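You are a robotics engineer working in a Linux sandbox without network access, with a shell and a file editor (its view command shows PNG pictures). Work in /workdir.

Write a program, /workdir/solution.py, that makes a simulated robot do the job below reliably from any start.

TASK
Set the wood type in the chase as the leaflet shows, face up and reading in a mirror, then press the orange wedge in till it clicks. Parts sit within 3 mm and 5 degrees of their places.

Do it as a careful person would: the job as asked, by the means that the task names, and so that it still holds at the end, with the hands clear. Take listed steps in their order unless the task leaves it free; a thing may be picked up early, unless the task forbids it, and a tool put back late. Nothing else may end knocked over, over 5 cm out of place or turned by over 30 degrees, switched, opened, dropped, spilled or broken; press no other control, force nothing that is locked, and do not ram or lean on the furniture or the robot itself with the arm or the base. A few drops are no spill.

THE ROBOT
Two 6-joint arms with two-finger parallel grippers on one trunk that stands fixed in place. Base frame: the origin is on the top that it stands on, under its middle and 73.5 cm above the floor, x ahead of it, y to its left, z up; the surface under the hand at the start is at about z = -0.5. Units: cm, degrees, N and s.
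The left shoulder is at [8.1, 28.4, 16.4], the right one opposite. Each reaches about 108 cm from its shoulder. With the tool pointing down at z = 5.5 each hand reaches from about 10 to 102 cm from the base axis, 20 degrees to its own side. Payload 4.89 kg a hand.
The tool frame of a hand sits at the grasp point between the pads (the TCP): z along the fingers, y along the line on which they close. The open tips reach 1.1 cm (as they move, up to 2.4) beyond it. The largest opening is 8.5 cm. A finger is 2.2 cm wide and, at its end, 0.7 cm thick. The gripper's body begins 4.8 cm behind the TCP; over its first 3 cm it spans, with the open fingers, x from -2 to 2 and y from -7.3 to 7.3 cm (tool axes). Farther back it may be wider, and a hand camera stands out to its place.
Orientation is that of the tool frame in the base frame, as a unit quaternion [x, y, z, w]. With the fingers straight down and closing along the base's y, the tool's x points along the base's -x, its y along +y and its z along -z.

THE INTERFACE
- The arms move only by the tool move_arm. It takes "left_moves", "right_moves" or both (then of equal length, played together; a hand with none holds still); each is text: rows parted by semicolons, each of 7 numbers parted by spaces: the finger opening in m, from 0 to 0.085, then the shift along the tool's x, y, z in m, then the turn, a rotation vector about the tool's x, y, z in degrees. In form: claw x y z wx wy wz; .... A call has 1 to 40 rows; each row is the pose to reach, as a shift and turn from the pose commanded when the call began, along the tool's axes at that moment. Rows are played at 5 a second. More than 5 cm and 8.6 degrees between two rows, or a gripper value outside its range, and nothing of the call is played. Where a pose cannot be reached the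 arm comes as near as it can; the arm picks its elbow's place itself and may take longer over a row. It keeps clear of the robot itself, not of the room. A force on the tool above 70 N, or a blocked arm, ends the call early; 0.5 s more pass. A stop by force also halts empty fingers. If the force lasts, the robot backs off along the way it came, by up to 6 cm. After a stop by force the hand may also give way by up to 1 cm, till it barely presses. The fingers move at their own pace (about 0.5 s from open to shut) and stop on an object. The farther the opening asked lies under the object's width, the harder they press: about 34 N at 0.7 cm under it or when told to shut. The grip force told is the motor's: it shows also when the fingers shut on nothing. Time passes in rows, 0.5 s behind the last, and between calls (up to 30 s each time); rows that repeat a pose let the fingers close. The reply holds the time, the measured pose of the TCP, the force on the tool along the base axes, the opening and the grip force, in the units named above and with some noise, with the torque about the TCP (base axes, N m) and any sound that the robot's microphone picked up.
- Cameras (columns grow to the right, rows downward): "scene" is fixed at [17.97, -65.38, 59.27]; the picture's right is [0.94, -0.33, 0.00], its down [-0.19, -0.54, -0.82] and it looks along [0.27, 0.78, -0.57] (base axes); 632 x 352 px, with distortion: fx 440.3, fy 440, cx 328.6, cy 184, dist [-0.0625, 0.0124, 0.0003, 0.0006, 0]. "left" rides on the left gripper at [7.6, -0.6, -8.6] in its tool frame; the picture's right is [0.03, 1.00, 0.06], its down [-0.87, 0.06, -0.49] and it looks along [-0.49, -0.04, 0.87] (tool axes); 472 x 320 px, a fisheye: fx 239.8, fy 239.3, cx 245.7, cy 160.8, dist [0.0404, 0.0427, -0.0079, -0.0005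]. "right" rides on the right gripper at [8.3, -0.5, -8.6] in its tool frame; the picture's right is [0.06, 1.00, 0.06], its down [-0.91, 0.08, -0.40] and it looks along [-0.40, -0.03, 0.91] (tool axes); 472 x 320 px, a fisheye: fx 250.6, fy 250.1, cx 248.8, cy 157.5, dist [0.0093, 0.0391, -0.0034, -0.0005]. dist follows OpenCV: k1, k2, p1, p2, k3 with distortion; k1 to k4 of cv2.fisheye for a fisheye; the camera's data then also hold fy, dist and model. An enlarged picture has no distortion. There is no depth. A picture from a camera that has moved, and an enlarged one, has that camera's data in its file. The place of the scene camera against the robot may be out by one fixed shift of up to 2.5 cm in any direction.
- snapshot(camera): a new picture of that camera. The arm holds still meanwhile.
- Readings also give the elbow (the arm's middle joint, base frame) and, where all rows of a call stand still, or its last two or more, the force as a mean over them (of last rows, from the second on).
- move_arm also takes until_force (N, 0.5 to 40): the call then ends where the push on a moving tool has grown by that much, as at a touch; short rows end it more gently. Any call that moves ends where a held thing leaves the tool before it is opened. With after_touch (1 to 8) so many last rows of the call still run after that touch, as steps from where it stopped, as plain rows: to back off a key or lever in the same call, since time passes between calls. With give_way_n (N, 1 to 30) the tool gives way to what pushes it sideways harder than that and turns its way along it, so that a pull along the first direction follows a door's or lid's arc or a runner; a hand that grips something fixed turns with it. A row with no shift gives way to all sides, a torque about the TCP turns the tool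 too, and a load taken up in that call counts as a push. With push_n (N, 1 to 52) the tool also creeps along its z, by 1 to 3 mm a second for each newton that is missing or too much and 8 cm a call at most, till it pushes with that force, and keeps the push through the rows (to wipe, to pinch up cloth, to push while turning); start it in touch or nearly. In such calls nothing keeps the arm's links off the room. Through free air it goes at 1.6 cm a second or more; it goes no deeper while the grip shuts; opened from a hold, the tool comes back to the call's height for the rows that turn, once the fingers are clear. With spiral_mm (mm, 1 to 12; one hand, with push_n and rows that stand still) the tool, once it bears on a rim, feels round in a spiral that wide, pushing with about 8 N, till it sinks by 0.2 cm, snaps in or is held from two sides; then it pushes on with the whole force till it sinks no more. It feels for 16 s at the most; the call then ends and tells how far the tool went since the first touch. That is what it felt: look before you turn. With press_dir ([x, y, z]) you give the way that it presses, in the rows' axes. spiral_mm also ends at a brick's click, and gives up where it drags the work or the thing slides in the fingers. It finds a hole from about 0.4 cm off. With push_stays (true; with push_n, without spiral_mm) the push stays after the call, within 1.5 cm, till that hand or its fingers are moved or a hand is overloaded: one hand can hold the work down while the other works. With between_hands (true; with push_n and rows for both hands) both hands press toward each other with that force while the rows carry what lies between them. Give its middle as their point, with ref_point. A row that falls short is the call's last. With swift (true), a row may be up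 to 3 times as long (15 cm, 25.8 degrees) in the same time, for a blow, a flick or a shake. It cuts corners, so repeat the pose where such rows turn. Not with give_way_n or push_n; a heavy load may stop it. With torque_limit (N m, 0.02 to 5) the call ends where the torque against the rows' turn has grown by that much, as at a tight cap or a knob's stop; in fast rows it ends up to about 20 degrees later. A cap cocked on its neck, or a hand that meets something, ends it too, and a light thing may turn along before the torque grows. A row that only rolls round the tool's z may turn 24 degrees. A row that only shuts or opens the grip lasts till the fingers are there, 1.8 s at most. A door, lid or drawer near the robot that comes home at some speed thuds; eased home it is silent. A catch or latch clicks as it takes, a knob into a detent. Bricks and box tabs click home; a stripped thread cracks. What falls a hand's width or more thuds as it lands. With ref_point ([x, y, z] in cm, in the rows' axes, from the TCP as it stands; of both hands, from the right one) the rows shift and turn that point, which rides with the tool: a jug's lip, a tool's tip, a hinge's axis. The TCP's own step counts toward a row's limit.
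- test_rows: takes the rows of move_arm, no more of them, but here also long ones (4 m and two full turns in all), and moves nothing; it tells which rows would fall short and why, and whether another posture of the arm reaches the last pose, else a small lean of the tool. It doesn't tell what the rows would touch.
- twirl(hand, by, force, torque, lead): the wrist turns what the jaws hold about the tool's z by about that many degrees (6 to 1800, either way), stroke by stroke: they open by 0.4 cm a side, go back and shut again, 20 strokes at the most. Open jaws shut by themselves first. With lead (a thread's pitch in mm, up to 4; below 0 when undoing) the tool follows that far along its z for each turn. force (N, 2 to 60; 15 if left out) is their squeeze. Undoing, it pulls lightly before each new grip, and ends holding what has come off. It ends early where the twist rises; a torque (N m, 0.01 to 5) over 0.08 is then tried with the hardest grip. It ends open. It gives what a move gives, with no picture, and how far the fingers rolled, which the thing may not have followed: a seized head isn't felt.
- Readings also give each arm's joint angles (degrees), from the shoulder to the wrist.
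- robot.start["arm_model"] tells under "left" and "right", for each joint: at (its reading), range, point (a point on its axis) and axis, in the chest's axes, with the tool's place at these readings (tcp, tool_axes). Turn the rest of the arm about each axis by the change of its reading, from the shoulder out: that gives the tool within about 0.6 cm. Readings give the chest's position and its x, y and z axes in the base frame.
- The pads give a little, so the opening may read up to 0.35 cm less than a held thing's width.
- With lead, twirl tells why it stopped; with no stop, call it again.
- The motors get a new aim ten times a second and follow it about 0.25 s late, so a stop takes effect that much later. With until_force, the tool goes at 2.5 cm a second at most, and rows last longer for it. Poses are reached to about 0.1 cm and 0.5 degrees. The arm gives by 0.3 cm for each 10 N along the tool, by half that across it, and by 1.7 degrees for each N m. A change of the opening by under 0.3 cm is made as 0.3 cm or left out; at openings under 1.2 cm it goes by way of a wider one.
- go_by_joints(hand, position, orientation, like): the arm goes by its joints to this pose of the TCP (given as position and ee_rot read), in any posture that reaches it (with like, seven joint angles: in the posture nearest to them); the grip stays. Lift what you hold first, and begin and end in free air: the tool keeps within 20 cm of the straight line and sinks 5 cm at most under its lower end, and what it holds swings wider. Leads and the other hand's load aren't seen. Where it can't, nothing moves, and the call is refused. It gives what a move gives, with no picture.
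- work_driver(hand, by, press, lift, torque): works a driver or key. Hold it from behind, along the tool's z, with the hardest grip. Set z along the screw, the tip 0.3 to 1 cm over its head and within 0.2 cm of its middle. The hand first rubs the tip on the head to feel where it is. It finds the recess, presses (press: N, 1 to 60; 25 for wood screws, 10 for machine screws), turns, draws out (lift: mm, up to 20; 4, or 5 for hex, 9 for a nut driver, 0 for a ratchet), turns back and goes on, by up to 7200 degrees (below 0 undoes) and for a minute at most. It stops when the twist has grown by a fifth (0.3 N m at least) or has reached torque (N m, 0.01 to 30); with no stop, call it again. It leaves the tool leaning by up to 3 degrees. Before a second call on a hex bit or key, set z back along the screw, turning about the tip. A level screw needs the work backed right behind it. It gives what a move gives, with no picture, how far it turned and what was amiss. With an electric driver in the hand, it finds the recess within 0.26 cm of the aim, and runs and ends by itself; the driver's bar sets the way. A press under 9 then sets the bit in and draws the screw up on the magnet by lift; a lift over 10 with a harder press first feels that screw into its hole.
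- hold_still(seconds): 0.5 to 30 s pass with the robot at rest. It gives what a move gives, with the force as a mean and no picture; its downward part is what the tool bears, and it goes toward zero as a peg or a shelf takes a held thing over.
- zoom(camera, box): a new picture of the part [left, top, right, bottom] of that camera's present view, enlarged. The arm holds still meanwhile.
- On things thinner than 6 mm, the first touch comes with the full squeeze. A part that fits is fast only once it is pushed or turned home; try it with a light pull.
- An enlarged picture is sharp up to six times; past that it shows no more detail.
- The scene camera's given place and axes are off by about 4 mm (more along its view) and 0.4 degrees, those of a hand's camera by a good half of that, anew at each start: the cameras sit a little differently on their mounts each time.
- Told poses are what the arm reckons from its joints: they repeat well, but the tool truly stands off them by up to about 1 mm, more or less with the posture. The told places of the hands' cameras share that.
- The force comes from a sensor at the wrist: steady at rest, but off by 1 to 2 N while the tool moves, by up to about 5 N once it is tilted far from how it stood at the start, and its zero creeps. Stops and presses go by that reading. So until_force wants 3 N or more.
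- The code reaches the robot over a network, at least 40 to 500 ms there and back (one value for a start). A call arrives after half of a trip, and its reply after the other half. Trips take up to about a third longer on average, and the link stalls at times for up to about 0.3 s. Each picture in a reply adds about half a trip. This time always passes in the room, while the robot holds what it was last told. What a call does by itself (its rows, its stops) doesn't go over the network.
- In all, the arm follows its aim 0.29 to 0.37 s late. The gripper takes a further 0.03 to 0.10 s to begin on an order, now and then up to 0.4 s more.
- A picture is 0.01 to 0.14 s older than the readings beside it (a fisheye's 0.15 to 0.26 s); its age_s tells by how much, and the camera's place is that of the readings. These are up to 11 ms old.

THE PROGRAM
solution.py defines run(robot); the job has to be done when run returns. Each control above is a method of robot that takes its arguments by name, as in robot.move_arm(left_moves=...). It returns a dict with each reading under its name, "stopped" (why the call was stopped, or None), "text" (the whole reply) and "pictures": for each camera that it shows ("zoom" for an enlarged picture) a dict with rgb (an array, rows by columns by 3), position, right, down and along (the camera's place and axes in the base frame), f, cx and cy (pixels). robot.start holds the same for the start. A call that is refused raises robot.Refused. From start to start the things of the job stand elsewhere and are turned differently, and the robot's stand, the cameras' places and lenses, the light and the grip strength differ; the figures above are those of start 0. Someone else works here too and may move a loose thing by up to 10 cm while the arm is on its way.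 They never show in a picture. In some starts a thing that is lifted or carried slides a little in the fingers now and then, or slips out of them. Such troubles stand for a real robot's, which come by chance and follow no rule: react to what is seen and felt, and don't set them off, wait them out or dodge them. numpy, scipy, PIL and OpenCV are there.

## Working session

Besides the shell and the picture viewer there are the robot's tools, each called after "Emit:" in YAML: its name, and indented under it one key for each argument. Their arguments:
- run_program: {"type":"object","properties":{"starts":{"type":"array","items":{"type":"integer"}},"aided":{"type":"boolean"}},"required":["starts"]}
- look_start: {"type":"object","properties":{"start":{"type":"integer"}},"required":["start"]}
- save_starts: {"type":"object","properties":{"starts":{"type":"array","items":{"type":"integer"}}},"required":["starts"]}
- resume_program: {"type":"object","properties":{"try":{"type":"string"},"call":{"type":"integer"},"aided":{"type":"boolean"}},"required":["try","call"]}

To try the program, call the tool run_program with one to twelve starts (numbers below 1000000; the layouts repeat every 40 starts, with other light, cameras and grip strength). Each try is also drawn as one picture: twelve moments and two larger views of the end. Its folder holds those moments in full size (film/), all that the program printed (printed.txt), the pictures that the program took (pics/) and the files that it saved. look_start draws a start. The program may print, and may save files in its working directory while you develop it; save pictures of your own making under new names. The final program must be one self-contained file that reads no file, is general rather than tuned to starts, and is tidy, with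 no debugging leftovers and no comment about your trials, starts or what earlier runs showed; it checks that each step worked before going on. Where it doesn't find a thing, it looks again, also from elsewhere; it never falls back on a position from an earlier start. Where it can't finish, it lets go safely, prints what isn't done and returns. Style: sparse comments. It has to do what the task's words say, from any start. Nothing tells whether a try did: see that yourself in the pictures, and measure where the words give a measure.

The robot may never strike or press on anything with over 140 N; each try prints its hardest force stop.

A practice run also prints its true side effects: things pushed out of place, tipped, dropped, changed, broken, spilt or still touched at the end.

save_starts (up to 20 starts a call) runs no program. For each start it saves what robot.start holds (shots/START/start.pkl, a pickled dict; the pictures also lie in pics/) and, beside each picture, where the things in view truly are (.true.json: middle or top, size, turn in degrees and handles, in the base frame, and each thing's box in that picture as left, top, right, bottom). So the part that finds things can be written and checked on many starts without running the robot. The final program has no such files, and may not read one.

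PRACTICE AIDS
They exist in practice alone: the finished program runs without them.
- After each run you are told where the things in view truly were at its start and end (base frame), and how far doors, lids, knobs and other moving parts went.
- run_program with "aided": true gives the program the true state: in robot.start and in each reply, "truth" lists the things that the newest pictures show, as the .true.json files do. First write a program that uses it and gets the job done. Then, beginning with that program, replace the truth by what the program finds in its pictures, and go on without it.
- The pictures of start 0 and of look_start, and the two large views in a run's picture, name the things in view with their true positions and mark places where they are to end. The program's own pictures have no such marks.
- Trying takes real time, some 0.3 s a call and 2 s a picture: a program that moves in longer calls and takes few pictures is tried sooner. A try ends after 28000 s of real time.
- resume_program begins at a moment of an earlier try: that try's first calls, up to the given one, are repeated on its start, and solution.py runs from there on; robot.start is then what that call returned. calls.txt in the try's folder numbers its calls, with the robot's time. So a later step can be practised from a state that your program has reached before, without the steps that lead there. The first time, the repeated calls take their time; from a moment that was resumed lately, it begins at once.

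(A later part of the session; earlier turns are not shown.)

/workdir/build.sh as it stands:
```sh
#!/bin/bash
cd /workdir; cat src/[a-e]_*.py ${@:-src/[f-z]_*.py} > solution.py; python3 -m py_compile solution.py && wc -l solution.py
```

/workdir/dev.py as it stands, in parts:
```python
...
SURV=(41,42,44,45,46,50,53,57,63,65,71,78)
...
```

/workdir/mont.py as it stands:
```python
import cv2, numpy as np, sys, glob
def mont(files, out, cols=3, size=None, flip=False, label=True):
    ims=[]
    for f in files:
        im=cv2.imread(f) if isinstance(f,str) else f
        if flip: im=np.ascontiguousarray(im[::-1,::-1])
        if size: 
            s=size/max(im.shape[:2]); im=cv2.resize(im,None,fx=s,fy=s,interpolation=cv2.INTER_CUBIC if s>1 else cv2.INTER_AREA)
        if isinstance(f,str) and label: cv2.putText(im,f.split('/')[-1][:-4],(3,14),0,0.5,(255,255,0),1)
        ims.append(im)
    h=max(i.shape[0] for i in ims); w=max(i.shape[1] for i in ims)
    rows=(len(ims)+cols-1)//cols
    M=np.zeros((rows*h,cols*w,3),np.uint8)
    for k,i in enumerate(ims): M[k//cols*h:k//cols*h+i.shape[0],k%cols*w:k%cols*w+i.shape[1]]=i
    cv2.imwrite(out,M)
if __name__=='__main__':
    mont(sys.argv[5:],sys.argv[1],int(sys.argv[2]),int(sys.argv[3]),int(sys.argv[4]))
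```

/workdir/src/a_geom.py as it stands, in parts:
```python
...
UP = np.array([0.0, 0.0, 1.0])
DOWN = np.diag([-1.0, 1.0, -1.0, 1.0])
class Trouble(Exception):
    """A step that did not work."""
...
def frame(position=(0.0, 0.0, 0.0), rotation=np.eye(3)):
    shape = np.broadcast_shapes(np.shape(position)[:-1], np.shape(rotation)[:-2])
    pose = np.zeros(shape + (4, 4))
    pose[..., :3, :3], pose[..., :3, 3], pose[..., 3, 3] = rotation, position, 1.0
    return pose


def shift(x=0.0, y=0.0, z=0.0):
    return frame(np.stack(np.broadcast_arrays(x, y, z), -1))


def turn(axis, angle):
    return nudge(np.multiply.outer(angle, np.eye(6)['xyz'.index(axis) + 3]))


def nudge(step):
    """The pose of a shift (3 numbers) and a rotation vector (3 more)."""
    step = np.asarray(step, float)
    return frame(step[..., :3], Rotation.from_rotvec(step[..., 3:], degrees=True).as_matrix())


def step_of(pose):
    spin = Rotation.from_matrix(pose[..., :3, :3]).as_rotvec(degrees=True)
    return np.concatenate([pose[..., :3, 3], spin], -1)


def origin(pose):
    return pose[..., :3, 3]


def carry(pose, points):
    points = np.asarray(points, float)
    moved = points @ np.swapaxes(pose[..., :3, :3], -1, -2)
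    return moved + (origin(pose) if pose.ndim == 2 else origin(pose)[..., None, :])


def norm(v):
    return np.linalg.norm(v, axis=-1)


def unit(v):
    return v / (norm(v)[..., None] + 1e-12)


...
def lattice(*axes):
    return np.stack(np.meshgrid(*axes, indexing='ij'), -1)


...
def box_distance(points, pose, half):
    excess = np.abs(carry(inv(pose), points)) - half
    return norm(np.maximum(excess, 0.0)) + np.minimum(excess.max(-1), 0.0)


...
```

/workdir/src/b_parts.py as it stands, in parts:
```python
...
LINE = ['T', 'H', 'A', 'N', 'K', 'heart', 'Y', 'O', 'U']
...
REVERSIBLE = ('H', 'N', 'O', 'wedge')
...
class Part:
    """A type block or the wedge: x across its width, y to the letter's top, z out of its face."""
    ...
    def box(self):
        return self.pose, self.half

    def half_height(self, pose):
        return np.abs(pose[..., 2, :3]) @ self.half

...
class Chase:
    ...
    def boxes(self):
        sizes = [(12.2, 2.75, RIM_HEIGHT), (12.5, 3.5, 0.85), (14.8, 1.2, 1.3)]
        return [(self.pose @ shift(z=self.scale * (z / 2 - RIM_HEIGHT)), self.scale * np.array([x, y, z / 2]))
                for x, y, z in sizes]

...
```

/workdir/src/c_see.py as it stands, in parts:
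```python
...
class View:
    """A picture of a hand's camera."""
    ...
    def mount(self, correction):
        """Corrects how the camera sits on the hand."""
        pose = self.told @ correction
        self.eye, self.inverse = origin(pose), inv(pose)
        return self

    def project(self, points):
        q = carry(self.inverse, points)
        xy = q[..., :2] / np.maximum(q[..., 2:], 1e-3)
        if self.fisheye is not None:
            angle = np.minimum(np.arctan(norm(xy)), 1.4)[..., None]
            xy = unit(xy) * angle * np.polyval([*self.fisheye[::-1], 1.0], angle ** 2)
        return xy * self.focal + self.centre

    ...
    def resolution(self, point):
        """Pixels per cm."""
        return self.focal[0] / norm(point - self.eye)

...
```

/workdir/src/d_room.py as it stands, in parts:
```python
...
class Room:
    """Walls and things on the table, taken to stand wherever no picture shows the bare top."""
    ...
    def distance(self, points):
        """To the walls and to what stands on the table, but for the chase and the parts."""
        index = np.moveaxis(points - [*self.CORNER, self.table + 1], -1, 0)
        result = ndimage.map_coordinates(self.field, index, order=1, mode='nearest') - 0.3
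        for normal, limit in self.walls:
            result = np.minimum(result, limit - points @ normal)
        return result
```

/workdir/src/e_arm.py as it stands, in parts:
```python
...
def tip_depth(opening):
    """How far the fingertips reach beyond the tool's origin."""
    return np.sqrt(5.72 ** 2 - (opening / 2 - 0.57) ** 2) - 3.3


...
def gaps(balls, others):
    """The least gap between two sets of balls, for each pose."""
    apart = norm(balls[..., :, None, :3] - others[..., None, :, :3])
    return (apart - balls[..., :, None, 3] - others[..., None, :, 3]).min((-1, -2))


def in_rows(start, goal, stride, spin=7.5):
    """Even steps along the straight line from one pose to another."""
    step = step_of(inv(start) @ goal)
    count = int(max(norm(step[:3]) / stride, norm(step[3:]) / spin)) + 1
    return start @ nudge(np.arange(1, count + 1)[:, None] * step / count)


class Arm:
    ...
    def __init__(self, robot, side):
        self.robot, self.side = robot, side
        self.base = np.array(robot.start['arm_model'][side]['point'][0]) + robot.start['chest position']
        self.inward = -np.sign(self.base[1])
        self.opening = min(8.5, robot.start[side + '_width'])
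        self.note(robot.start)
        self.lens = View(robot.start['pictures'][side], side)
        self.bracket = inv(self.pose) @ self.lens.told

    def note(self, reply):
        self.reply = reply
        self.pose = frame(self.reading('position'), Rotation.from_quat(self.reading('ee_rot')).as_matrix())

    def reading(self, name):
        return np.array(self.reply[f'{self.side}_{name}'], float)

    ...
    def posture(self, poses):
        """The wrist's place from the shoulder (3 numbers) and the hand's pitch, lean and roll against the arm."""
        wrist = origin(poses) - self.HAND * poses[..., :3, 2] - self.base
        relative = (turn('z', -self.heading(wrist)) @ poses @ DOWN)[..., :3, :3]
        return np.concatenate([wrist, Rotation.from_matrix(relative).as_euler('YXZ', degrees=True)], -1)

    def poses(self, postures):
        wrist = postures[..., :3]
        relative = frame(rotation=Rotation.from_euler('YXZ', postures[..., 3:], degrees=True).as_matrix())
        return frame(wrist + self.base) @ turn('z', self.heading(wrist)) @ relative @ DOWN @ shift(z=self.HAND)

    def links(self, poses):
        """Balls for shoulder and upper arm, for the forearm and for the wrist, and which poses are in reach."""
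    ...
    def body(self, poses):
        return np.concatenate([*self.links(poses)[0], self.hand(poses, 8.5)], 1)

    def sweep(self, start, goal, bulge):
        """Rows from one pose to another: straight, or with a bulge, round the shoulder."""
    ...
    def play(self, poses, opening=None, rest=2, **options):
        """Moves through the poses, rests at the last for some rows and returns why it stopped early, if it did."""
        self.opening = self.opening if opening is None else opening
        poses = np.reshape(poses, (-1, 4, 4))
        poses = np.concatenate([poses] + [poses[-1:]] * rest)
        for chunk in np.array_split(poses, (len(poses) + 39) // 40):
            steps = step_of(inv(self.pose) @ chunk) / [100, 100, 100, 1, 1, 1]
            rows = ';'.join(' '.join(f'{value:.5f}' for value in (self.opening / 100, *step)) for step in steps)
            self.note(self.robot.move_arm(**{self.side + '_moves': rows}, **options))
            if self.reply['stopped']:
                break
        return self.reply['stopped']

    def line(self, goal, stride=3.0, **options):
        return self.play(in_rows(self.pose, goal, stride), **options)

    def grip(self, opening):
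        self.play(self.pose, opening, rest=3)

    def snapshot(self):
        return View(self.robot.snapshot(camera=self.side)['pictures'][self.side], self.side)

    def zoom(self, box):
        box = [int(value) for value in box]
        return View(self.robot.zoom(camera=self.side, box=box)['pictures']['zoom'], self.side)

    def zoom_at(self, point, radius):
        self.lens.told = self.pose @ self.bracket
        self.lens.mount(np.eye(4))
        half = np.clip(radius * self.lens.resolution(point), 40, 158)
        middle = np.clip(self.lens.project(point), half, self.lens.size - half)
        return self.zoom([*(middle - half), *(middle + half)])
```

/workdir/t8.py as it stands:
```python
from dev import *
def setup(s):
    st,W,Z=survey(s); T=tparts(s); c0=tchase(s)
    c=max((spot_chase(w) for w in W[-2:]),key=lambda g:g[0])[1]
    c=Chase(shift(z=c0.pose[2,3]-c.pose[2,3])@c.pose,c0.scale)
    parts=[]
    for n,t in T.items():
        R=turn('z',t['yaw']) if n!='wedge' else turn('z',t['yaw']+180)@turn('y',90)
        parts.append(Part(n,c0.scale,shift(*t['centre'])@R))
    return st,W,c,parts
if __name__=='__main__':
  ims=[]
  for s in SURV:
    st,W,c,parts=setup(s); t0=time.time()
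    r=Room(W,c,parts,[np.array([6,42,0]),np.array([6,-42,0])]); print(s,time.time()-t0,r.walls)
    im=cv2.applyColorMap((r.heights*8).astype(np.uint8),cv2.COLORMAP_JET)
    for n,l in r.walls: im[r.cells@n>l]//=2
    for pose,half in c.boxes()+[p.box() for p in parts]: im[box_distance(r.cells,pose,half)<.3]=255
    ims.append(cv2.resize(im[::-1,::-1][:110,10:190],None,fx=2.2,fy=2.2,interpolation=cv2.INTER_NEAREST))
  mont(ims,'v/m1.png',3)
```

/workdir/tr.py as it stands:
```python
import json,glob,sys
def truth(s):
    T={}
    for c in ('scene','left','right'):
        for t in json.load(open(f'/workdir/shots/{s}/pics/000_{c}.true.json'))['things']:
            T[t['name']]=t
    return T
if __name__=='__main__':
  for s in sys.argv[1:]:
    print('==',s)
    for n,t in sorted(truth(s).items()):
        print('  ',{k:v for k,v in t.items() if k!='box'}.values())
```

```bash
cd /workdir && python3 - <<'E'
s=open('src/e_arm.py').read()
s=s.replace('''        for chunk in np.array_split(poses, (len(poses) + 39) // 40):
            steps = step_of(inv(self.pose) @ chunk) / [100, 100, 100, 1, 1, 1]
''','''        for chunk in np.array_split(poses, len(poses) // 22 + 1):
            steps = step_of(inv(self.aim) @ chunk) / [100, 100, 100, 1, 1, 1]
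''')
s=s.replace('''            if self.reply['stopped']:
                break
''','''            self.aim = chunk[-1]
            if self.reply['stopped']:
                self.aim = self.pose
                break
''')
s=s.replace('''        self.note(robot.start)
''','''        self.note(robot.start)
        self.aim = self.pose
''')
s=s.replace("in_rows(self.pose, goal, stride)","in_rows(self.aim, goal, stride)").replace("self.play(self.pose, opening, rest=3)","self.play(self.aim, opening, rest=3)")
open('src/e_arm.py','w').write(s)
E
cat > x1.py <<'E'

def run(robot):
    R, L = Arm(robot, 'right'), Arm(robot, 'left')
    def go(a, T, **k):
        st = a.play(a.sweep(a.aim, T, None), **k)
        print(a.side, 'err', np.round(step_of(inv(T) @ a.pose), 2), st)
    for a in (R, L): go(a, shift(*a.pose[:2, 3], 37) @ DOWN)
    go(L, shift(40, 36, 50) @ DOWN)
    go(R, shift(36, -10, 30) @ DOWN)
    T = shift(30, 0, 12) @ turn('z', -90) @ DOWN
    go(R, T)
    for d in [[0,.03,0]]*6+[[0,-.03,0]]*6+[[0,0,.5]]*4+[[0,0,-2],[0,0,2],[0,0,-2],[0,0,2]]+[[.2,0,0]]*3:
        T = T @ shift(*d); R.line(T); print('step', d, np.round(step_of(inv(T) @ R.pose), 2), R.reading('joint angles'))
E
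./build.sh x1.py
```

```text
760 solution.py
```

Emit:
run_program:
  starts: [0]

```text
start 0: the program ran to its end; ended at 45 s after 28 calls; force stops 0; side effects: none; picture: runs/012_start0/film.png
truly, at the start (base frame, cm): letter t type block middle [18.0, 9.9, 0.7], turned 50.0 degrees; letter h type block middle [20.0, 1.0, 0.7], turned -100.0 degrees; letter a type block middle [30.5, 28.2, 0.7], turned -50.0 degrees; letter n type block middle [34.4, -16.6, 0.7], turned 19.0 degrees; letter k type block middle [36.4, -5.6, 0.7], turned 14.0 degrees; heart type block middle [28.3, -15.8, 0.7], turned 62.0 degrees; letter y type block middle [26.9, 21.3, 0.7], turned -56.0 degrees; letter o type block middle [19.5, 22.8, 0.7], turned -113.0 degrees; letter u type block middle [45.3, -16.1, 0.7], turned 36.0 degrees; lock wedge middle [43.6, 14.4, 0.3], turned -39.0 degrees; type leaflet middle [61.7, 0.0, 11.8], turned -87.0 degrees; letter l type block middle [41.3, -27.3, 0.6], turned -107.0 degrees; letter e type block middle [40.3, 30.1, 0.7], turned -54.0 degrees; yellow ribbon spool middle [35.2, -33.7, 3.5], turned 119.0 degrees; blue ribbon spool middle [37.8, -38.3, 3.3], turned -61.0 degrees; spool rest middle [38.0, -38.6, 0.5], turned -61.0 degrees
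truly, at the end (base frame, cm): letter t type block middle [18.0, 9.9, 0.7], turned 50.0 degrees; letter h type block middle [20.0, 1.0, 0.7], turned -100.0 degrees; letter a type block middle [30.5, 28.2, 0.7], turned -50.0 degrees; letter n type block middle [34.4, -16.6, 0.7], turned 19.0 degrees; letter k type block middle [36.4, -5.6, 0.7], turned 14.0 degrees; heart type block middle [28.3, -15.8, 0.7], turned 62.0 degrees; letter y type block middle [26.9, 21.3, 0.7], turned -56.0 degrees; letter o type block middle [19.5, 22.8, 0.7], turned -113.0 degrees; letter u type block middle [45.3, -16.1, 0.7], turned 36.0 degrees; lock wedge middle [43.6, 14.4, 0.3], turned -39.0 degrees; type leaflet middle [61.7, 0.0, 11.8], turned -87.0 degrees; letter l type block middle [41.3, -27.3, 0.6], turned -107.0 degrees; letter e type block middle [40.3, 30.1, 0.7], turned -54.0 degrees; yellow ribbon spool middle [35.2, -33.7, 3.5], turned 119.0 degrees; blue ribbon spool middle [37.8, -38.3, 3.3], turned -61.0 degrees; slotted rack middle [23.1, -38.2, 0.3], turned -107.0 degrees

left err [ 0.02  0.   -0.01  0.    0.    0.  ] None
left err [ 0.08 -0.07  0.01 -0.11 -0.11 -0.11] None
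right err [ 0.   -0.02  0.    0.   -0.23  0.  ] None
right err [ 0.04 -0.02 -0.02 -0.08  0.24  0.  ] None
step [0, 0.03, 0] [ 0.03 -0.05 -0.03 -0.08  0.08  0.  ] [ 44.2   5.8   0.  119.2 125.2  90.  134.2]
step [0, 0.03, 0] [ 0.03 -0.07 -0.03 -0.08  0.08  0.  ] [ 44.2   5.8   0.  119.2 125.2  90.  134.2]
step [0, 0.03, 0] [-0.03 -0.   -0.01 -0.08  0.08  0.  ] [ 44.1   5.8   0.  119.2 125.2  90.  134.1]
step [0, 0.03, 0] [-0.02 -0.03 -0.02 -0.08  0.24  0.  ] [ 44.1   5.8   0.  119.2 125.2  90.  134.1]
step [0, 0.03, 0] [-0.02 -0.06 -0.02 -0.08  0.08  0.  ] [ 44.1   5.8   0.  119.2 125.2  90.  134.1]
step [0, 0.03, 0] [-0.04  0.01 -0.02 -0.08  0.08  0.  ] [ 44.    5.9   0.  119.2 125.2  90.  134. ]
step [0, -0.03, 0] [-0.01 -0.06 -0.02 -0.08  0.08  0.  ] [ 44.1   5.8   0.  119.2 125.2  90.  134.1]
step [0, -0.03, 0] [-0.01 -0.03 -0.02 -0.08  0.24  0.  ] [ 44.1   5.8   0.  119.2 125.2  90.  134.1]
step [0, -0.03, 0] [-0.01 -0.   -0.02 -0.08  0.08  0.  ] [ 44.1   5.8   0.  119.2 125.2  90.  134.1]
step [0, -0.03, 0] [-0.01  0.03 -0.02 -0.08  0.08  0.  ] [ 44.1   5.8   0.  119.2 125.2  90.  134.1]
step [0, -0.03, 0] [ 0.   -0.03  0.   -0.08  0.24  0.  ] [ 44.2   5.8   0.  119.2 125.2  90.  134.2]
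step [0, -0.03, 0] [ 0.    0.    0.   -0.08  0.08  0.  ] [ 44.2   5.8   0.  119.2 125.2  90.  134.2]
step [0, 0, 0.5] [ 0.01 -0.01 -0.03 -0.08  0.08  0.  ] [ 44.2   6.2   0.  119.6 126.   90.  134.2]
step [0, 0, 0.5] [ 0.01 -0.02  0.   -0.08  0.08  0.  ] [ 44.2   6.7   0.  120.  126.9  90.  134.2]
step [0, 0, 0.5] [-0.01  0.   -0.01 -0.08  0.08  0.  ] [ 44.2   7.2   0.  120.4 127.7  90.  134.2]
step [0, 0, 0.5] [ 0.02 -0.01 -0.02 -0.08  0.24  0.  ] [ 44.2   7.6   0.  120.7 128.6  90.  134.2]
step [0, 0, -2] [ 0.   -0.02 -0.03 -0.24  0.24  0.  ] [ 44.2   5.8   0.  119.3 125.2  90.  134.2]
step [0, 0, 2] [-0.02 -0.05 -0.02  0.    0.    0.  ] [ 44.2   7.7   0.  120.6 128.2  90.  134.2]
step [0, 0, -2] [ 0.04 -0.04 -0.01  0.    0.    0.  ] [ 44.2   5.9   0.  119.  124.9  90.  134.3]
step [0, 0, 2] [-0.04 -0.05 -0.01  0.    0.    0.  ] [ 44.2   7.7   0.  120.6 128.3  90.  134.2]
step [0.2, 0, 0] [-0.07 -0.01 -0.02  0.    0.    0.  ] [ 44.3   7.9   0.  120.3 128.2  90.  134.3]
step [0.2, 0, 0] [-0.05 -0.03 -0.01  0.    0.    0.  ] [ 44.5   8.2   0.  120.1 128.2  90.  134.5]
step [0.2, 0, 0] [-0.01 -0.05 -0.01  0.    0.    0.  ] [ 44.7   8.4   0.  119.8 128.1  90.  134.8]
```

```bash
cd /workdir && python3 - <<'E'
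s=open('src/e_arm.py').read()
s=s.replace('''        self.bracket = inv(self.pose) @ self.lens.told
''','''        self.bracket = inv(self.pose) @ self.lens.told
        self.mount = np.eye(4)
''')
a=s.index("    def snapshot(self):")
s=s[:a]+'''    def snapshot(self):
        return View(self.robot.snapshot(camera=self.side)['pictures'][self.side], self.side).mount(self.mount)

    def zoom(self, box):
        reply = self.robot.zoom(camera=self.side, box=[int(value) for value in box])
        self.aim = self.pose
        return View(reply['pictures']['zoom'], self.side).mount(self.mount)

    def zoom_at(self, point, radius):
        self.lens.told = self.pose @ self.bracket
        half = np.clip(radius * self.lens.mount(self.mount).resolution(point), 40, min(self.lens.size) / 2 - 1)
        middle = np.clip(self.lens.project(point), half, self.lens.size - half)
        return self.zoom([*(middle - half), *(middle + half)])

    def fingers(self):
        """Boxes round the two fingers."""
        width = float(self.reading('width'))
        return [(self.pose @ shift(0, side * (width / 2 + 0.75), tip_depth(width) - 3.0), np.array([1.25, 0.82, 3.1]))
                for side in (1, -1)]

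    def park(self, heading):
        """A pose high over the table; a positive heading points away from the other arm."""
        wrist = carry(turn('z', -self.inward * heading), [41.0, self.inward * self.OFFSET, 62.0])
        return self.poses(np.r_[wrist, 0.0, 0.0, 0.0])
'''
open('src/e_arm.py','w').write(s)
E
cat > src/f_plan.py <<'E'


# ---------------------------------------------------------------- planning

POLE = np.array([[0.0, 0.0, z, 4.0] for z in range(0, 100, 5)])
PARKS = (5, 35, 65, -30, -60)
APPROACH, LIFT, PLAY = 5.5, 4.6, 1.3


class Grip:
    """A hold on a part: the tool's pose in the part's frame and the width between the fingers."""

    def __init__(self, tool, width):
        self.tool, self.width = tool, width
        self.open = width + PLAY


def setting_grips(part):
    """From straight above and across the length, with the fingers behind the side that meets the line."""
    width = 2 * part.half[1]
    behind = min(0.0, part.half[0] - 1.1 - 0.3)
    tool = shift(behind, 0, part.half[2] - 1.08 * part.scale + tip_depth(width))
    return [Grip(tool @ turn('z', spin) @ DOWN, width) for spin in (0, 180)]


def moving_grips(part, tilts):
    """Across either level axis of a resting part, tilted about that axis."""
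    attitude = np.round(part.pose[2, :3])
    grips = []
    for tilt, axis, sign in itertools.product(tilts, (1, 0, 2), (1, -1)):
        if attitude[axis] == 0:
            across, width = sign * np.eye(3)[axis], 2 * part.half[axis]
            rise = max(0.0, 0.3 + 1.1 * np.sin(np.radians(abs(tilt))) - np.abs(attitude) @ part.half)
            tip = frame(rise * attitude, np.transpose([np.cross(across, -attitude), across, -attitude]))
            grips.append(Grip(tip @ turn('y', tilt) @ shift(z=-tip_depth(width) - 0.15), width))
    return grips


class Planner:
    """Knows where everything is and finds clear poses and ways for the arms."""

    def __init__(self, robot):
        self.arms = [Arm(robot, 'left'), Arm(robot, 'right')]
        self.room = self.chase = self.setter = None
        self.parts = {}

    def other(self, arm):
        return self.arms[arm is self.arms[0]]

    def obstacles(self, skip):
        return self.chase.boxes() + [part.box() for part in self.parts.values() if part is not skip]

    def clearance(self, arm, poses, opening, other_pose, part=None, grip=None):
        """The slack of each pose: below zero it is out of reach or too near to something.

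        The part is left out of the obstacles; with a grip it rides in the hand.
        """
        (upper, forearm, wrist), feasible = arm.links(poses)
        hand = arm.hand(poses, opening)
        moving = np.concatenate([upper[:, 3:], forearm, wrist, hand], 1)
        slack = [np.where(feasible, 9.0, -9.0), gaps(np.concatenate([wrist, hand], 1), upper) - 4.6,
                 gaps(hand, forearm) - 3.0, gaps(moving, POLE) - 1.0,
                 gaps(moving, self.other(arm).body(other_pose[None])) - 3.8]
        if self.room is not None:
            slack.append((self.room.distance(moving[..., :3]) - moving[..., 3]).min(1) - 0.3)
            slack.append(3 * ((hand[..., 2] - hand[..., 3]).min(1) - self.room.table))
            if grip is not None:
                corners = carry(poses @ inv(grip.tool), lattice(*[[-1, 0, 1]] * 3).reshape(-1, 3) * part.half)
                hand = np.concatenate([hand, np.pad(corners, [(0, 0), (0, 0), (0, 1)], constant_values=0.3)], 1)
                slack += [self.room.distance(corners).min(1), corners[..., 2].min(1) - self.room.table - 1.0]
            slack += [2 * (box_distance(hand[..., :3], *box) - hand[..., 3]).min(1) for box in self.obstacles(part)]
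        return np.min(slack, axis=0)

    def access(self, arm, poses, opening, other_pose, part):
        """The slack for coming down to each of these poses and for rising from it."""
        stages = (poses, poses @ shift(z=-APPROACH / 2), poses @ shift(z=-APPROACH), shift(z=LIFT) @ poses)
        return np.min([self.clearance(arm, stage, opening, other_pose, part) for stage in stages], axis=0)

    def route(self, arm, goal, opening, other_pose, part=None, grip=None, floor=-np.inf):
        """The lowest clear way to a pose (up, across and down), or None."""
        ends = self.clearance(arm, np.array([arm.aim, goal]), opening, other_pose, part, grip)
        needed = min(1.0, ends.min() - 0.2)
        lowest = max(floor, min(arm.aim[2, 3], goal[2, 3]))
        for rise, bulge in itertools.product((0, 3, 8, 15, 24, 34, 46), (None, 0.0, 8.0, -8.0, 18.0)):
            start, end = (shift(z=max(0.0, lowest + rise - pose[2, 3])) @ pose for pose in (arm.aim, goal))
            across = arm.sweep(start, end, bulge)
            legs = [in_rows(arm.aim, start, 4.0), start[None], across, end[None], in_rows(end, goal, 3.0)]
            rows = np.concatenate(legs)
            if self.clearance(arm, rows, opening, other_pose, part, grip).min() >= needed:
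                return rows
        return None

    def resting_poses(self, part, attitude):
        """Ways to set a part down on bare table, the handiest first."""
        room, seat = self.room, origin(self.chase.pose @ self.chase.seat(part.name))
        spots = room.cells[::3, ::3][room.open_top[::3, ::3] > 4.5]
        spots = spots[np.min([box_distance(spots, *box) for box in self.obstacles(part)], axis=0) > 4.0]
        spots = spots[np.argsort(norm(spots - seat) + 0.6 * norm(spots - origin(part.pose)))][:90]
        places = frame(spots + UP * part.half_height(attitude))
        return (places[:, None] @ turn('z', np.arange(0, 360, 30)) @ attitude).reshape(-1, 4, 4)

    def seat_access(self, arm, part, grip, other_pose):
        seat = self.chase.pose @ shift(z=2.5) @ self.chase.seat(part.name) @ grip.tool
        return min(self.clearance(arm, np.array([seat, shift(z=4.0) @ seat]), grip.open, other_pose, part))

    def direct_plan(self, arm, part, other_pose):
        """A grip that takes the part from where it stands to its seat; a reversible part may be turned about."""
        if part.pose[2, 2] < 0.9:
            return None
        options = []
        for spin in (0, 180)[:1 + (part.name in REVERSIBLE)]:
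            pose = part.pose @ turn('z', spin)
            for penalty, grip in zip((0.0, 0.5), setting_grips(part)):
                slack = min(self.access(arm, (pose @ grip.tool)[None], grip.open, other_pose, part)[0],
                            self.seat_access(arm, part, grip, other_pose))
                if slack > 0:
                    options.append((min(slack, 1.5) - penalty, pose, grip))
        return max(options, key=lambda option: option[0])[1:] if options else None

    def relay_plan(self, arm, part, other_pose, turning):
        """A grip and a place to which it can move the part, or turn it a quarter toward upright."""
        setter_park = self.other(self.setter).park(PARKS[0])
        now = frame(rotation=part.pose[:3, :3])
        tilts = (45, -45, 38, -38, 52, -52) if turning else (0, 15, -15, 28, -28, 40, -40, 50, -50)
        options = []
        for grip in moving_grips(part, tilts):
            attitude = now
            if turning:
                axis = (part.pose @ grip.tool)[:3, 1]
                side = -np.sign(grip.tool[:3, 0] @ part.pose[2, :3])
                attitude = nudge([0, 0, 0, *(-90 * side * axis)]) @ now
            slack = self.access(arm, (part.pose @ grip.tool)[None], grip.open, other_pose, part)[0]
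            if slack > 0 and (not turning or attitude[2, 2] > now[2, 2] + 0.5):
                options.append((min(slack, 0.8) - 0.01 * len(options), grip, attitude))
        for _, grip, attitude in sorted(options, key=lambda option: -option[0]):
            places = self.resting_poses(part, attitude)
            places = places[self.access(arm, places @ grip.tool, grip.open, other_pose, part) > 0.3]
            upright = attitude[2, 2] > 0.9
            follow = [next_grip for next_grip in setting_grips(part)
                      if self.seat_access(self.setter, part, next_grip, setter_park) > 0][:1]
            for next_grip in follow if len(places) else []:
                tools = places @ next_grip.tool if upright else frame(origin(places) + 2.5 * UP) @ DOWN
                places = places[self.access(self.setter, tools, next_grip.open, setter_park, part) > 1.0]
                if len(places):
                    swing = np.abs(arm.posture(places @ grip.tool) - arm.posture(part.pose @ grip.tool))[:, 3:].sum(1)
                    return grip, places[np.argmin(swing + 0.5 * np.arange(len(places)))]
        return None

    def plan(self, part):
        """(arm, park of the other arm, grip, place on the table or None for the seat) for the part's next move."""
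        lying = part.pose[2, 2] < 0.9
        for heading in PARKS:
            for arm in (self.setter, self.other(self.setter)):
                park = self.other(arm).park(heading)
                if self.clearance(self.other(arm), park[None], 8.5, arm.park(PARKS[0]))[0] < 0:
                    continue
                direct = self.direct_plan(arm, part, park) if arm is self.setter else None
                if direct:
                    part.pose, grip = direct
                    return arm, park, grip, None
                for turning in (True, False)[not lying:]:
                    relay = self.relay_plan(arm, part, park, turning)
                    if relay:
                        return arm, park, *relay
        raise Trouble(f'no hand can reach the {part.name} block')

    def choose_setter(self):
        """The arm that reaches both ends of the slot and can take the most blocks straight there."""
        def merit(arm):
            park = self.other(arm).park(PARKS[0])
            parts = [self.parts[name] for name in LINE + ['wedge']]
            seats = min(max(self.seat_access(arm, part, grip, park) for grip in setting_grips(part)) for part in parts)
            return min(seats, 1.0), sum(self.direct_plan(arm, part, park) is not None for part in parts)

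        self.setter = max(self.arms, key=merit)
E
cat > t9.py <<'E'
from dev import *
exec(open('src/f_plan.py').read())
from t8 import setup
import t8
class Fake:
    def __init__(s,st): s.start=st
for s in (map(int,sys.argv[1:]) if sys.argv[1:] else SURV):
    st,W,c,parts=setup(s); t0=time.time()
    if c.pose[0,1]<0: c.pose=c.pose@turn('z',180)
    P=Planner(Fake(st)); P.chase=c; P.parts={p.name:p for p in parts}
    P.room=Room(W,c,parts,[a.base for a in P.arms])
    for n in LINE+['wedge']:
        if n not in P.parts: P.parts[n]=Part(n,c.scale,shift(45,-60,1)); print('missing',n)
    P.choose_setter(); o=[]
    for a in P.arms: a.aim=a.park(5)
    for n in LINE+['wedge']:
        p=P.parts[n]; t=n+':'
        for k in range(4):
            try: arm,park,grip,place=P.plan(p)
            except Trouble as e: t+='FAIL'+str(np.round(p.pose[:2,3])); break
            G=p.pose@grip.tool
            r=P.route(arm,G@shift(z=-APPROACH),grip.open,park); arm.aim=shift(z=LIFT)@G
            goal=shift(z=LIFT)@(place if place is not None else shift(z=-.87)@c.pose@c.seat(n))@grip.tool
            r2=P.route(arm,goal,grip.width,park,p,grip); arm.aim=shift(z=2)@goal
            t+=arm.side[0]+('' if r is not None else '!a')+('' if r2 is not None else '!b')
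            if r2 is not None and r2[:,2,3].max()>goal[2,3]+2: t+='^%d'%(r2[:,2,3].max()-goal[2,3])
            if norm(park[:3,3]-P.other(arm).park(5)[:3,3])>1: t+='P'
            if place is None: p.pose=c.pose@c.seat(n); break
            t+='(%d>%d,%d)'%(np.degrees(np.arccos(np.clip(-G[2,2],-1,1))),*place[:2,3]); p.pose=place
        o.append(t)
    print(s%40,P.setter.side,'%.0fs'%(time.time()-t0),*o)
E
python3 t9.py
```

```text
1 right 24s T:r H:r A:r(15>18,5)r N:r K:r heart:r Y:r(27>33,5)r O:r U:r(39>24,26)r wedge:r(0>33,17)r(0>33,17)r(0>33,17)r(0>33,17)
2 left 12s T:l H:l A:l N:l K:l heart:l Y:l O:l U:l wedge:l(0>36,11)l(0>36,14)l(0>36,14)l(0>36,14)
4 left 10s T:l H:l A:l N:l K:l heart:l Y:l O:FAIL[16. 39.] U:l(28>21,5)l wedge:l(0>24,20)l(0>24,20)l(0>24,20)l(0>24,20)
5 right 144s T:r H:r A:r N:r K:l(40>27,14)r heart:r Y:r O:r U:r wedge:FAIL[ 26. -11.]
6 left 12s T:l H:l A:l N:l K:l heart:l(15>42,35)l Y:l(15>42,35)l O:l(27>42,32)l U:l(0>45,44)l wedge:l(0>45,50)l(0>45,50)l(0>45,50)l(0>45,50)
10 right 9s T:r H:r A:r N:r K:r heart:r Y:r O:r U:r!b wedge:r(0>36,20)r(0>36,20)r(0>36,20)r(0>36,20)
13 left 24s T:rP(27>21,11)l H:FAIL[ 7. 59.] A:l N:l K:l heart:l(39>21,14)l Y:l O:l(15>36,32)l U:l wedge:l(0>21,20)l(0>21,20)l(0>21,20)l(0>21,20)
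17 left 21s T:l H:l A:l(50>42,-16)l N:l K:l heart:l(15>24,17)l Y:l O:l U:l wedge:l(0>42,11)l(0>42,11)l(0>42,11)l(0>42,11)
23 right 8s T:r H:r(40>18,-4)r A:r N:r K:r heart:r Y:r O:r U:r wedge:r!a(50>30,26)r(0>30,23)r(0>30,23)r(0>30,23)
25 right 13s T:r(15>21,-19)r H:r(15>30,-13)r A:r N:r K:l(27>30,11)r heart:r(50>36,-16)r Y:r(15>30,8)r O:r U:r(39>30,2)r wedge:r(0>30,5)r(0>30,8)r(0>30,8)r(0>30,8)
31 left 19s T:l(0>48,53)l H:l(27>33,35)l A:l N:l K:l heart:l Y:l O:l U:l wedge:l(0>48,59)l(0>48,59)l(0>48,59)l(0>48,59)
38 left 9s T:l H:l A:FAIL[17. 36.] N:l K:l heart:l Y:l O:l(28>45,47)l U:l wedge:l(0>45,47)l(0>45,47)l(0>45,47)l(0>45,47)
```

```bash
cd /workdir && sed -i 's/side = -np.sign(grip.tool/side = np.sign(grip.tool/' src/f_plan.py && cat > x1.py <<'E'

import pickle, re
def run(robot):
    R, L = Arm(robot, 'right'), Arm(robot, 'left')
    def go(a, T, b=None):
        st = a.play(a.sweep(a.aim, T, b))
    for a in (R, L): go(a, shift(*a.pose[:2, 3], 37) @ DOWN)
    go(R, R.park(5)); go(L, shift(40, 30, 30) @ DOWN)
    def probe(a, o, ang, off, tilt, spin):
        out = []
        for r in np.arange(24, 6, -.6):
            tip = frame(L.base * [1, 1, 0] + [0, 0, .8]) @ turn('z', ang) @ shift(r) @ turn('z', off) @ turn('y', tilt) @ turn('z', spin) @ DOWN
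            out.append(tip @ shift(z=-2.3))
        out = np.array(out); far = shift(8 * np.cos(np.radians(ang)), 8 * np.sin(np.radians(ang)), 5) @ out[0]
        if np.abs(a.posture(out)[:, 5]).max() > 172: return 'roll'
        lead = a.sweep(a.aim, far, 0.0); lead = lead[np.unique(np.linspace(0, len(lead) - 1, 5).astype(int))]
        path = np.concatenate([lead, out])
        steps = step_of(inv(a.aim) @ path)
        for k in range(1, len(steps)):
            v = steps[k, 3:]; alt = v - 360 * unit(v)
            if norm(alt - steps[k - 1, 3:]) < norm(v - steps[k - 1, 3:]): steps[k, 3:] = alt
        rows = ';'.join(' '.join(f'{v:.5f}' for v in (.043, *st)) for st in steps / [100, 100, 100, 1, 1, 1])
        try: t = robot.test_rows(**{a.side + '_moves': rows})['text']
        except Exception as e: return str(e)[:40]
        m = re.search(r'row ([\d, ]+)\(row \d+: ([^;]+)', t)
        if not m: return 'all'
        bad = [int(x) - 1 - len(lead) for x in re.findall(r'\d+', m.group(1))]
        k = len(out) - 1
        while k in bad and k > 0: k -= 1
        G = out[k:k + 1]; (up, fo, wr), ok = a.links(G); hand = a.hand(G, 4.3); ob = o.body(o.aim[None])
        tgt = up if a is L else ob
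        e = np.concatenate([wr, hand], 1)[0]; d = norm(e[:, None, :3] - tgt[0][None, :, :3]) - e[:, None, 3] - tgt[0][None, :, 3]
        i, j = np.unravel_index(d.argmin(), d.shape)
        return f'r{24 - .6 * k:.1f} gap{d.min():.1f} [{i},{j}] {m.group(2)[-12:]}'
    for tilt in (25, 45, 60):
        for off in (-35, 0, 35):
            print('L', tilt, off, [probe(L, R, -20, off, tilt, spin) for spin in (0, 180)])
    for h in (35, 80):
        go(L, L.park(h), 0.0); go(R, shift(40, 10, 25) @ DOWN, 0.0)
        for tilt, off in ((0, 0), (0, 90), (30, 0), (30, -40), (50, -40)):
            print('R', h, tilt, off, [probe(R, L, -20, off, tilt, spin) for spin in (0, 180)])
        go(R, R.park(5), 0.0)
E
./build.sh x1.py
```

```text
801 solution.py
```

Emit:
run_program:
  starts: [38]

```text
start 38: the program ran to its end; ended at 44 s after 43 calls; force stops 0; side effects: none; picture: runs/013_start38/film.png
truly, at the start (base frame, cm): letter t type block middle [50.7, 52.0, 0.3], turned -100.0 degrees; letter h type block middle [48.7, 62.2, 0.3], turned -137.0 degrees; letter a type block middle [17.1, 36.2, 0.3], turned 9.0 degrees; letter n type block middle [44.2, 44.3, 0.3], turned 28.0 degrees; letter k type block middle [41.4, 13.5, 0.3], turned 88.0 degrees; heart type block middle [35.6, 71.9, 0.3], turned -2.0 degrees; letter y type block middle [34.7, 58.0, 0.3], turned -38.0 degrees; letter o type block middle [22.4, 41.5, 0.3], turned 160.0 degrees; letter u type block middle [47.2, 34.1, 0.3], turned -158.0 degrees; lock wedge middle [41.8, 29.6, -0.1], turned -12.0 degrees; yellow ribbon spool middle [43.0, 5.3, 2.7], turned 74.0 degrees; blue ribbon spool middle [41.3, -0.4, 2.5], turned -106.0 degrees; red ribbon spool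 middle [39.6, -6.5, 2.8], turned 74.0 degrees; spool rest middle [41.2, -0.8, 0.0], turned -106.0 degrees; dispenser cheek middle [29.6, 2.5, 2.8], turned -34.0 degrees; letter l type block middle [36.3, 11.2, 0.1], turned -103.0 degrees
truly, at the end (base frame, cm): letter t type block middle [50.7, 52.0, 0.3], turned -100.0 degrees; letter h type block middle [48.7, 62.2, 0.3], turned -137.0 degrees; letter a type block middle [17.1, 36.2, 0.3], turned 9.0 degrees; letter n type block middle [44.2, 44.3, 0.3], turned 28.0 degrees; letter k type block middle [41.4, 13.5, 0.3], turned 88.0 degrees; heart type block middle [35.6, 71.9, 0.3], turned -2.0 degrees; letter y type block middle [34.7, 58.0, 0.3], turned -38.0 degrees; letter o type block middle [22.4, 41.5, 0.3], turned 160.0 degrees; letter u type block middle [47.2, 34.1, 0.3], turned -158.0 degrees; lock wedge middle [41.8, 29.6, -0.1], turned -12.0 degrees
L 25 -35 ["r13.8 gap3.6 [27,2] robot's body", "r13.8 gap4.3 [2,5] robot's body"]
L 25 0 ["r12.6 gap0.2 [27,3] robot's body", "r12.0 gap3.2 [29,3] robot's body"]
L 25 35 ["r16.8 gap2.1 [27,4] robot's body", 'roll']
L 45 -35 ["r11.4 gap2.9 [19,0] robot's body", "r11.4 gap2.9 [6,0] robot's body"]
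L 45 0 ["r8.4 gap1.5 [27,3] robot's body", "r8.4 gap1.6 [6,0] robot's body"]
L 45 35 ["r11.4 gap2.1 [27,3] robot's body", 'roll']
L 60 -35 ["r10.2 gap2.0 [19,0] robot's body", "r10.2 gap2.0 [6,0] robot's body"]
L 60 0 ["r7.2 gap0.8 [10,0] robot's body", "r7.2 gap0.8 [6,0] robot's body"]
L 60 35 ["r10.2 gap2.0 [10,0] robot's body", 'roll']
R 35 0 0 ['r24.0 gap1.2 [27,4] he other arm', 'r22.8 gap1.7 [2,6] he other arm']
R 35 0 90 ['r22.8 gap1.7 [2,6] he other arm', 'roll']
R 35 30 0 ['r18.6 gap1.7 [27,4] he other arm', 'r15.6 gap2.6 [29,4] he other arm']
R 35 30 -40 ['r19.2 gap2.5 [27,4] he other arm', 'r19.2 gap3.3 [29,4] he other arm']
R 35 50 -40 ['r16.8 gap1.3 [27,4] he other arm', 'r15.0 gap1.8 [29,4] he other arm']
R 80 0 0 ['r24.0 gap-4.4 [27,4] he other arm', 'r24.0 gap-1.8 [29,4] he other arm']
R 80 0 90 ['r24.0 gap-0.3 [25,4] he other arm', 'roll']
R 80 30 0 ['r24.0 gap0.3 [27,4] he other arm', 'r20.4 gap1.0 [29,4] he other arm']
R 80 30 -40 ['r24.0 gap0.3 [27,4] he other arm', 'r20.4 gap1.1 [29,4] he other arm']
R 80 50 -40 ['r18.6 gap0.5 [27,4] he other arm', 'r14.4 gap1.6 [29,4] he other arm']
```

```bash
cd /workdir && python3 - <<'E'
s=open('src/f_plan.py').read()
s=s.replace('''        slack = [np.where(feasible, 9.0, -9.0), gaps(np.concatenate([wrist, hand], 1), upper) - 4.6,
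                 gaps(hand, forearm) - 3.0, gaps(moving, POLE) - 1.0,
                 gaps(moving, self.other(arm).body(other_pose[None])) - 3.8]
''','''        slack = [gaps(wrist, upper) - 4.6, gaps(hand, upper) - 3.8, gaps(hand, forearm) - 3.0, gaps(moving, POLE) - 1.0,
                 gaps(moving, self.other(arm).body(other_pose[None])) - 3.6]
        slack = [np.where(feasible, 9.0, -9.0)] + [gap + self.daring for gap in slack]
''')
s=s.replace('''        self.parts = {}

''','''        self.parts = {}
        self.daring = 0.0

''',1)
s=s.replace("        return np.min(slack, axis=0)\n","        self.why = np.array(slack)  #DEV\n        return np.min(slack, axis=0)\n")
open('src/f_plan.py','w').write(s)
E
cat > t10.py <<'E'
from dev import *
exec(open('src/f_plan.py').read())
from t8 import setup
from t9f import Fake
for s in (41,46,57,63,65,53):
    st,W,c,parts=setup(s)
    if c.pose[0,1]<0: c.pose=c.pose@turn('z',180)
    P=Planner(Fake(st)); P.chase=c; P.parts={p.name:p for p in parts}
    P.room=Room(W,c,parts,[a.base for a in P.arms]); P.choose_setter(); a=P.setter; park=P.other(a).park(5)
    for n in LINE:
        p=P.parts[n]
        if P.direct_plan(a,p,park) is None:
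            names='reach wrist hand fore pole other room table c c c'.split()+[q for q in P.parts if q!=n]; o=[]
            for g in setting_grips(p):
                G=p.pose@g.tool; P.clearance(a,np.array([G,G@shift(z=-5.5)]),g.open,park,p); w=P.why.min(1)
                o.append(([(names[k],round(w[k],1)) for k in np.nonzero(w<0)[0]],round(P.seat_access(a,p,g,park),1)))
            print(s%40,a.side,n,p.pose[:2,3],o)
E
cat > t9f.py <<'E'
class Fake:
    def __init__(s,st): s.start=st
E
python3 t10.py
```

```text
1 right A [15.3 13. ] [([('other', -4.2)], 5.6), ([], 5.6)]
1 right Y [11.9 17.3] [([('other', -4.0)], 5.6), ([('other', -4.0)], 5.6)]
1 right U [21.6 40.4] [([('pole', -3.8), ('other', -0.4)], 5.6), ([('pole', -3.8), ('other', -3.7)], 5.6)]
6 left heart [24.  42.2] [([('reach', -9.0), ('wrist', -4.4), ('hand', -2.6), ('pole', -0.9)], 4.6), ([('reach', -9.0), ('wrist', -4.4), ('hand', -4.8), ('pole', -0.9)], 4.6)]
6 left Y [28.4 36.9] [([('reach', -9.0), ('wrist', -1.4)], 5.0), ([('reach', -9.0), ('wrist', -1.4)], 5.0)]
6 left O [17.4 25.9] [([('reach', -9.0), ('wrist', -3.8), ('hand', -1.6)], 5.4), ([('reach', -9.0), ('wrist', -3.8), ('hand', -1.6)], 5.4)]
6 left U [40.1 41.9] [([('c', -0.7)], 5.6), ([('c', -0.7)], 5.6)]
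17 left A [  8.4 -21.6] [([('other', -9.4)], 5.7), ([('other', -9.4)], 5.7)]
17 left heart [20.2 22.8] [([('wrist', -0.6)], 5.7), ([('wrist', -0.6)], 5.7)]
23 right H [15.2 23.7] [([('other', -6.4)], 5.7), ([('other', -6.4)], 5.7)]
25 right T [ 13.2 -19. ] [([('wrist', -1.0)], 5.7), ([('wrist', -1.0)], 5.7)]
25 right H [20.6 21.5] [([('other', -1.0)], 5.7), ([('other', -1.0)], 5.7)]
25 right K [16.3 -2. ] [([('reach', -9.0), ('c', -1.1)], 5.7), ([('c', -1.1)], 5.7)]
25 right heart [13.9 29.2] [([('other', -6.5)], 5.7), ([('other', -9.4)], 5.7)]
25 right Y [11.9  7.9] [([('pole', -1.5)], 5.7), ([('pole', -0.9)], 5.7)]
25 right U [10.1 14.9] [([('other', -7.2)], 3.1), ([('other', -3.3)], 5.7)]
13 left T [24.2 19.8] [([('reach', -9.0), ('c', -1.2)], 5.6), ([('c', -1.2)], 5.6)]
13 left H [ 7.2 58.7] [([('reach', -9.0), ('wrist', -4.0), ('hand', -9.1)], 5.6), ([('reach', -9.0), ('wrist', -4.0), ('hand', -5.5)], 5.6)]
13 left heart [21.5 31.1] [([('reach', -9.0), ('wrist', -3.5), ('hand', -5.9)], 5.5), ([('reach', -9.0), ('wrist', -3.5), ('hand', -2.1)], 5.5)]
13 left O [23.7 51.6] [([('reach', -9.0), ('wrist', -3.0), ('hand', -0.6), ('pole', -1.8)], 3.2), ([('reach', -9.0), ('wrist', -3.0), ('hand', -0.6), ('pole', -1.8)], 3.2)]
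```

```bash
cd /workdir && python3 - <<'E'
s=open('src/f_plan.py').read()
a=s.index("    def resting_poses(self"); b=s.index("    def seat_access(")
s=s[:a]+'''    def resting_poses(self, part, attitude):
        """Ways to set a part down on bare table where the setting hand can take it on, the handiest first."""
        room, seat = self.room, origin(self.chase.pose @ self.chase.seat(part.name))
        park = self.other(self.setter).park(PARKS[0])
        spots = room.cells[::3, ::3][room.open_top[::3, ::3] > 4.5]
        spots = spots[np.min([box_distance(spots, *box) for box in self.obstacles(part)], axis=0) > 4.0]
        spots = spots[np.argsort(norm(spots - seat) + 0.6 * norm(spots - origin(part.pose)))][:150]
        grip = max(setting_grips(part), key=lambda grip: self.seat_access(self.setter, part, grip, park))
        spots = spots[self.clearance(self.setter, frame(spots + 4 * UP) @ DOWN, grip.open, park, part) > 1.5][:40]
        places = frame(spots + UP * part.half_height(attitude))
        places = (places[:, None] @ turn('z', np.arange(0, 360, 30)) @ attitude).reshape(-1, 4, 4)
        if attitude[2, 2] > 0.9 and len(places):
            places = places[self.access(self.setter, places @ grip.tool, grip.open, park, part) > 1.0]
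        return places

    def takes(self, arm, pose, grip, other_pose, part):
        """The slack for taking a part at this pose; none where the same has failed before."""
        tool = pose @ grip.tool
        if any(side == arm.side and np.all(np.abs(step_of(inv(tool) @ old)) < [1, 1, 1, 5, 5, 5]) for side, old in self.failed):
            return -1.0
        return self.access(arm, tool[None], grip.open, other_pose, part)[0]

'''+s[b:]
s=s.replace("""slack = min(self.access(arm, (pose @ grip.tool)[None], grip.open, other_pose, part)[0],
                            self.seat_access(arm, part, grip, other_pose))""","""slack = min(self.takes(arm, pose, grip, other_pose, part), self.seat_access(arm, part, grip, other_pose))""")
a=s.index("    def relay_plan(self"); b=s.index("    def choose_setter(")
s=s[:a]+'''    def relay_plan(self, arm, part, other_pose, turning, known):
        """A grip and a place to which it can move the part, or turn it a quarter toward upright."""
        now = frame(rotation=part.pose[:3, :3])
        tilts = (45, -45, 38, -38, 52, -52) if turning else (0, 15, -15, 28, -28, 40, -40, 50, -50)
        options = []
        for grip in moving_grips(part, tilts):
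            tool = part.pose @ grip.tool
            attitude = nudge([0, 0, 0, *(-90 * turning * np.sign(tool[2, 0]) * tool[:3, 1])]) @ now
            if not turning or attitude[2, 2] > now[2, 2] + 0.5:
                slack = self.takes(arm, part.pose, grip, other_pose, part)
                if slack > 0:
                    options.append((min(slack, 0.6 + self.daring) - 0.01 * len(options), grip, attitude))
        for _, grip, attitude in sorted(options, key=lambda option: -option[0]):
            key = tuple(np.round(attitude[2, :3]))
            places = known[key] = known[key] if key in known else self.resting_poses(part, attitude)
            if len(places):
                places = places[self.access(arm, places @ grip.tool, grip.open, other_pose, part) > 0.3]
            if len(places):
                swing = np.abs(arm.posture(places @ grip.tool) - arm.posture(part.pose @ grip.tool))[:, 3:].sum(1)
                return grip, places[np.argmin(swing + 0.5 * np.arange(len(places)))]
        return None

    def parks(self, arm):
        """The arm's parks that are clear of the room."""
        poses = np.array([arm.park(heading) for heading in PARKS])
        return poses[self.clearance(arm, poses, 8.5, self.other(arm).park(PARKS[1])) > 0]

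    def plan(self, part):
        """(arm, park of the other arm, grip, place on the table or None for the seat) for the part's next move."""
        known = {}
        for self.daring in (0.0, 2.8):
            for park in self.parks(self.other(self.setter)):
                direct = self.direct_plan(self.setter, part, park)
                if direct:
                    part.pose, grip = direct
                    return self.setter, park, grip, None
            for turning, arm in itertools.product((True, False), (self.setter, self.other(self.setter))):
                for park in self.parks(self.other(arm)) if part.pose[2, 2] < 0.9 or not turning else []:
                    relay = self.relay_plan(arm, part, park, turning, known)
                    if relay:
                        return arm, park, *relay
        raise Trouble(f'no hand can reach the {part.name} block')

'''+s[b:]
s=s.replace("        self.daring = 0.0\n","        self.daring, self.failed = 0.0, []\n")
open('src/f_plan.py','w').write(s)
E
python3 t9.py
```

```text
1 right 6s T:r H:r A:rP N:r K:r heart:r Y:rP O:r U:r(39>30,29)r wedge:r(0>33,17)r(0>33,17)r(0>33,17)r(0>33,17)
2 left 2s T:l H:l A:l N:l K:l heart:l Y:l O:l U:l wedge:l^7(38>36,11)l
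4 left 7s T:l H:l A:l N:l K:l heart:l Y:l O:l(50>21,23)l(15>24,20)l U:l(28>21,5)l wedge:l^7(45>42,23)l
5 right 2s T:r H:r A:r N:r K:rP heart:r Y:r O:r U:r wedge:r^2(45>30,8)rP
6 left 7s T:l H:l A:l N:l K:l heart:l(15>42,35)l Y:l(15>42,35)l O:l(27>42,32)l U:l(0>45,44)l wedge:l^8(38>45,53)l!a
10 right 2s T:r H:r A:r N:r K:r heart:r Y:r O:r U:r!b wedge:l^8(37>36,20)r
13 left 10s T:rP(27>21,11)l H:l(15>21,14)l A:l N:l K:l heart:l(27>36,32)l Y:l O:l(15>36,32)l U:l wedge:l^7(45>36,29)l
17 left 3s T:l H:l A:lP N:l K:l heart:l(15>24,17)l Y:l O:l U:l wedge:l^7(45>42,8)l
23 right 2s T:r H:rP A:r N:r K:r heart:r Y:r O:r U:r wedge:r^7P(45>33,17)r
25 right 8s T:r(15>21,-19)r H:rP A:r N:r K:l(27>30,11)r heart:r!b(50>45,-19)r Y:r(15>30,8)r O:r U:r(39>30,2)r wedge:r(0>30,11)l^8(37>18,-16)r
31 left 4s T:l(0>48,53)l H:l(27>33,35)l A:l N:l K:l heart:l Y:l O:l U:l wedge:l^7(45>48,59)l
38 left 10s T:l H:l A:l(39>24,26)l(15>27,23)l N:l K:l heart:l Y:l O:l(28>45,47)l U:l wedge:l(0>45,47)l(0>45,47)l(0>45,47)l(0>45,47)
```

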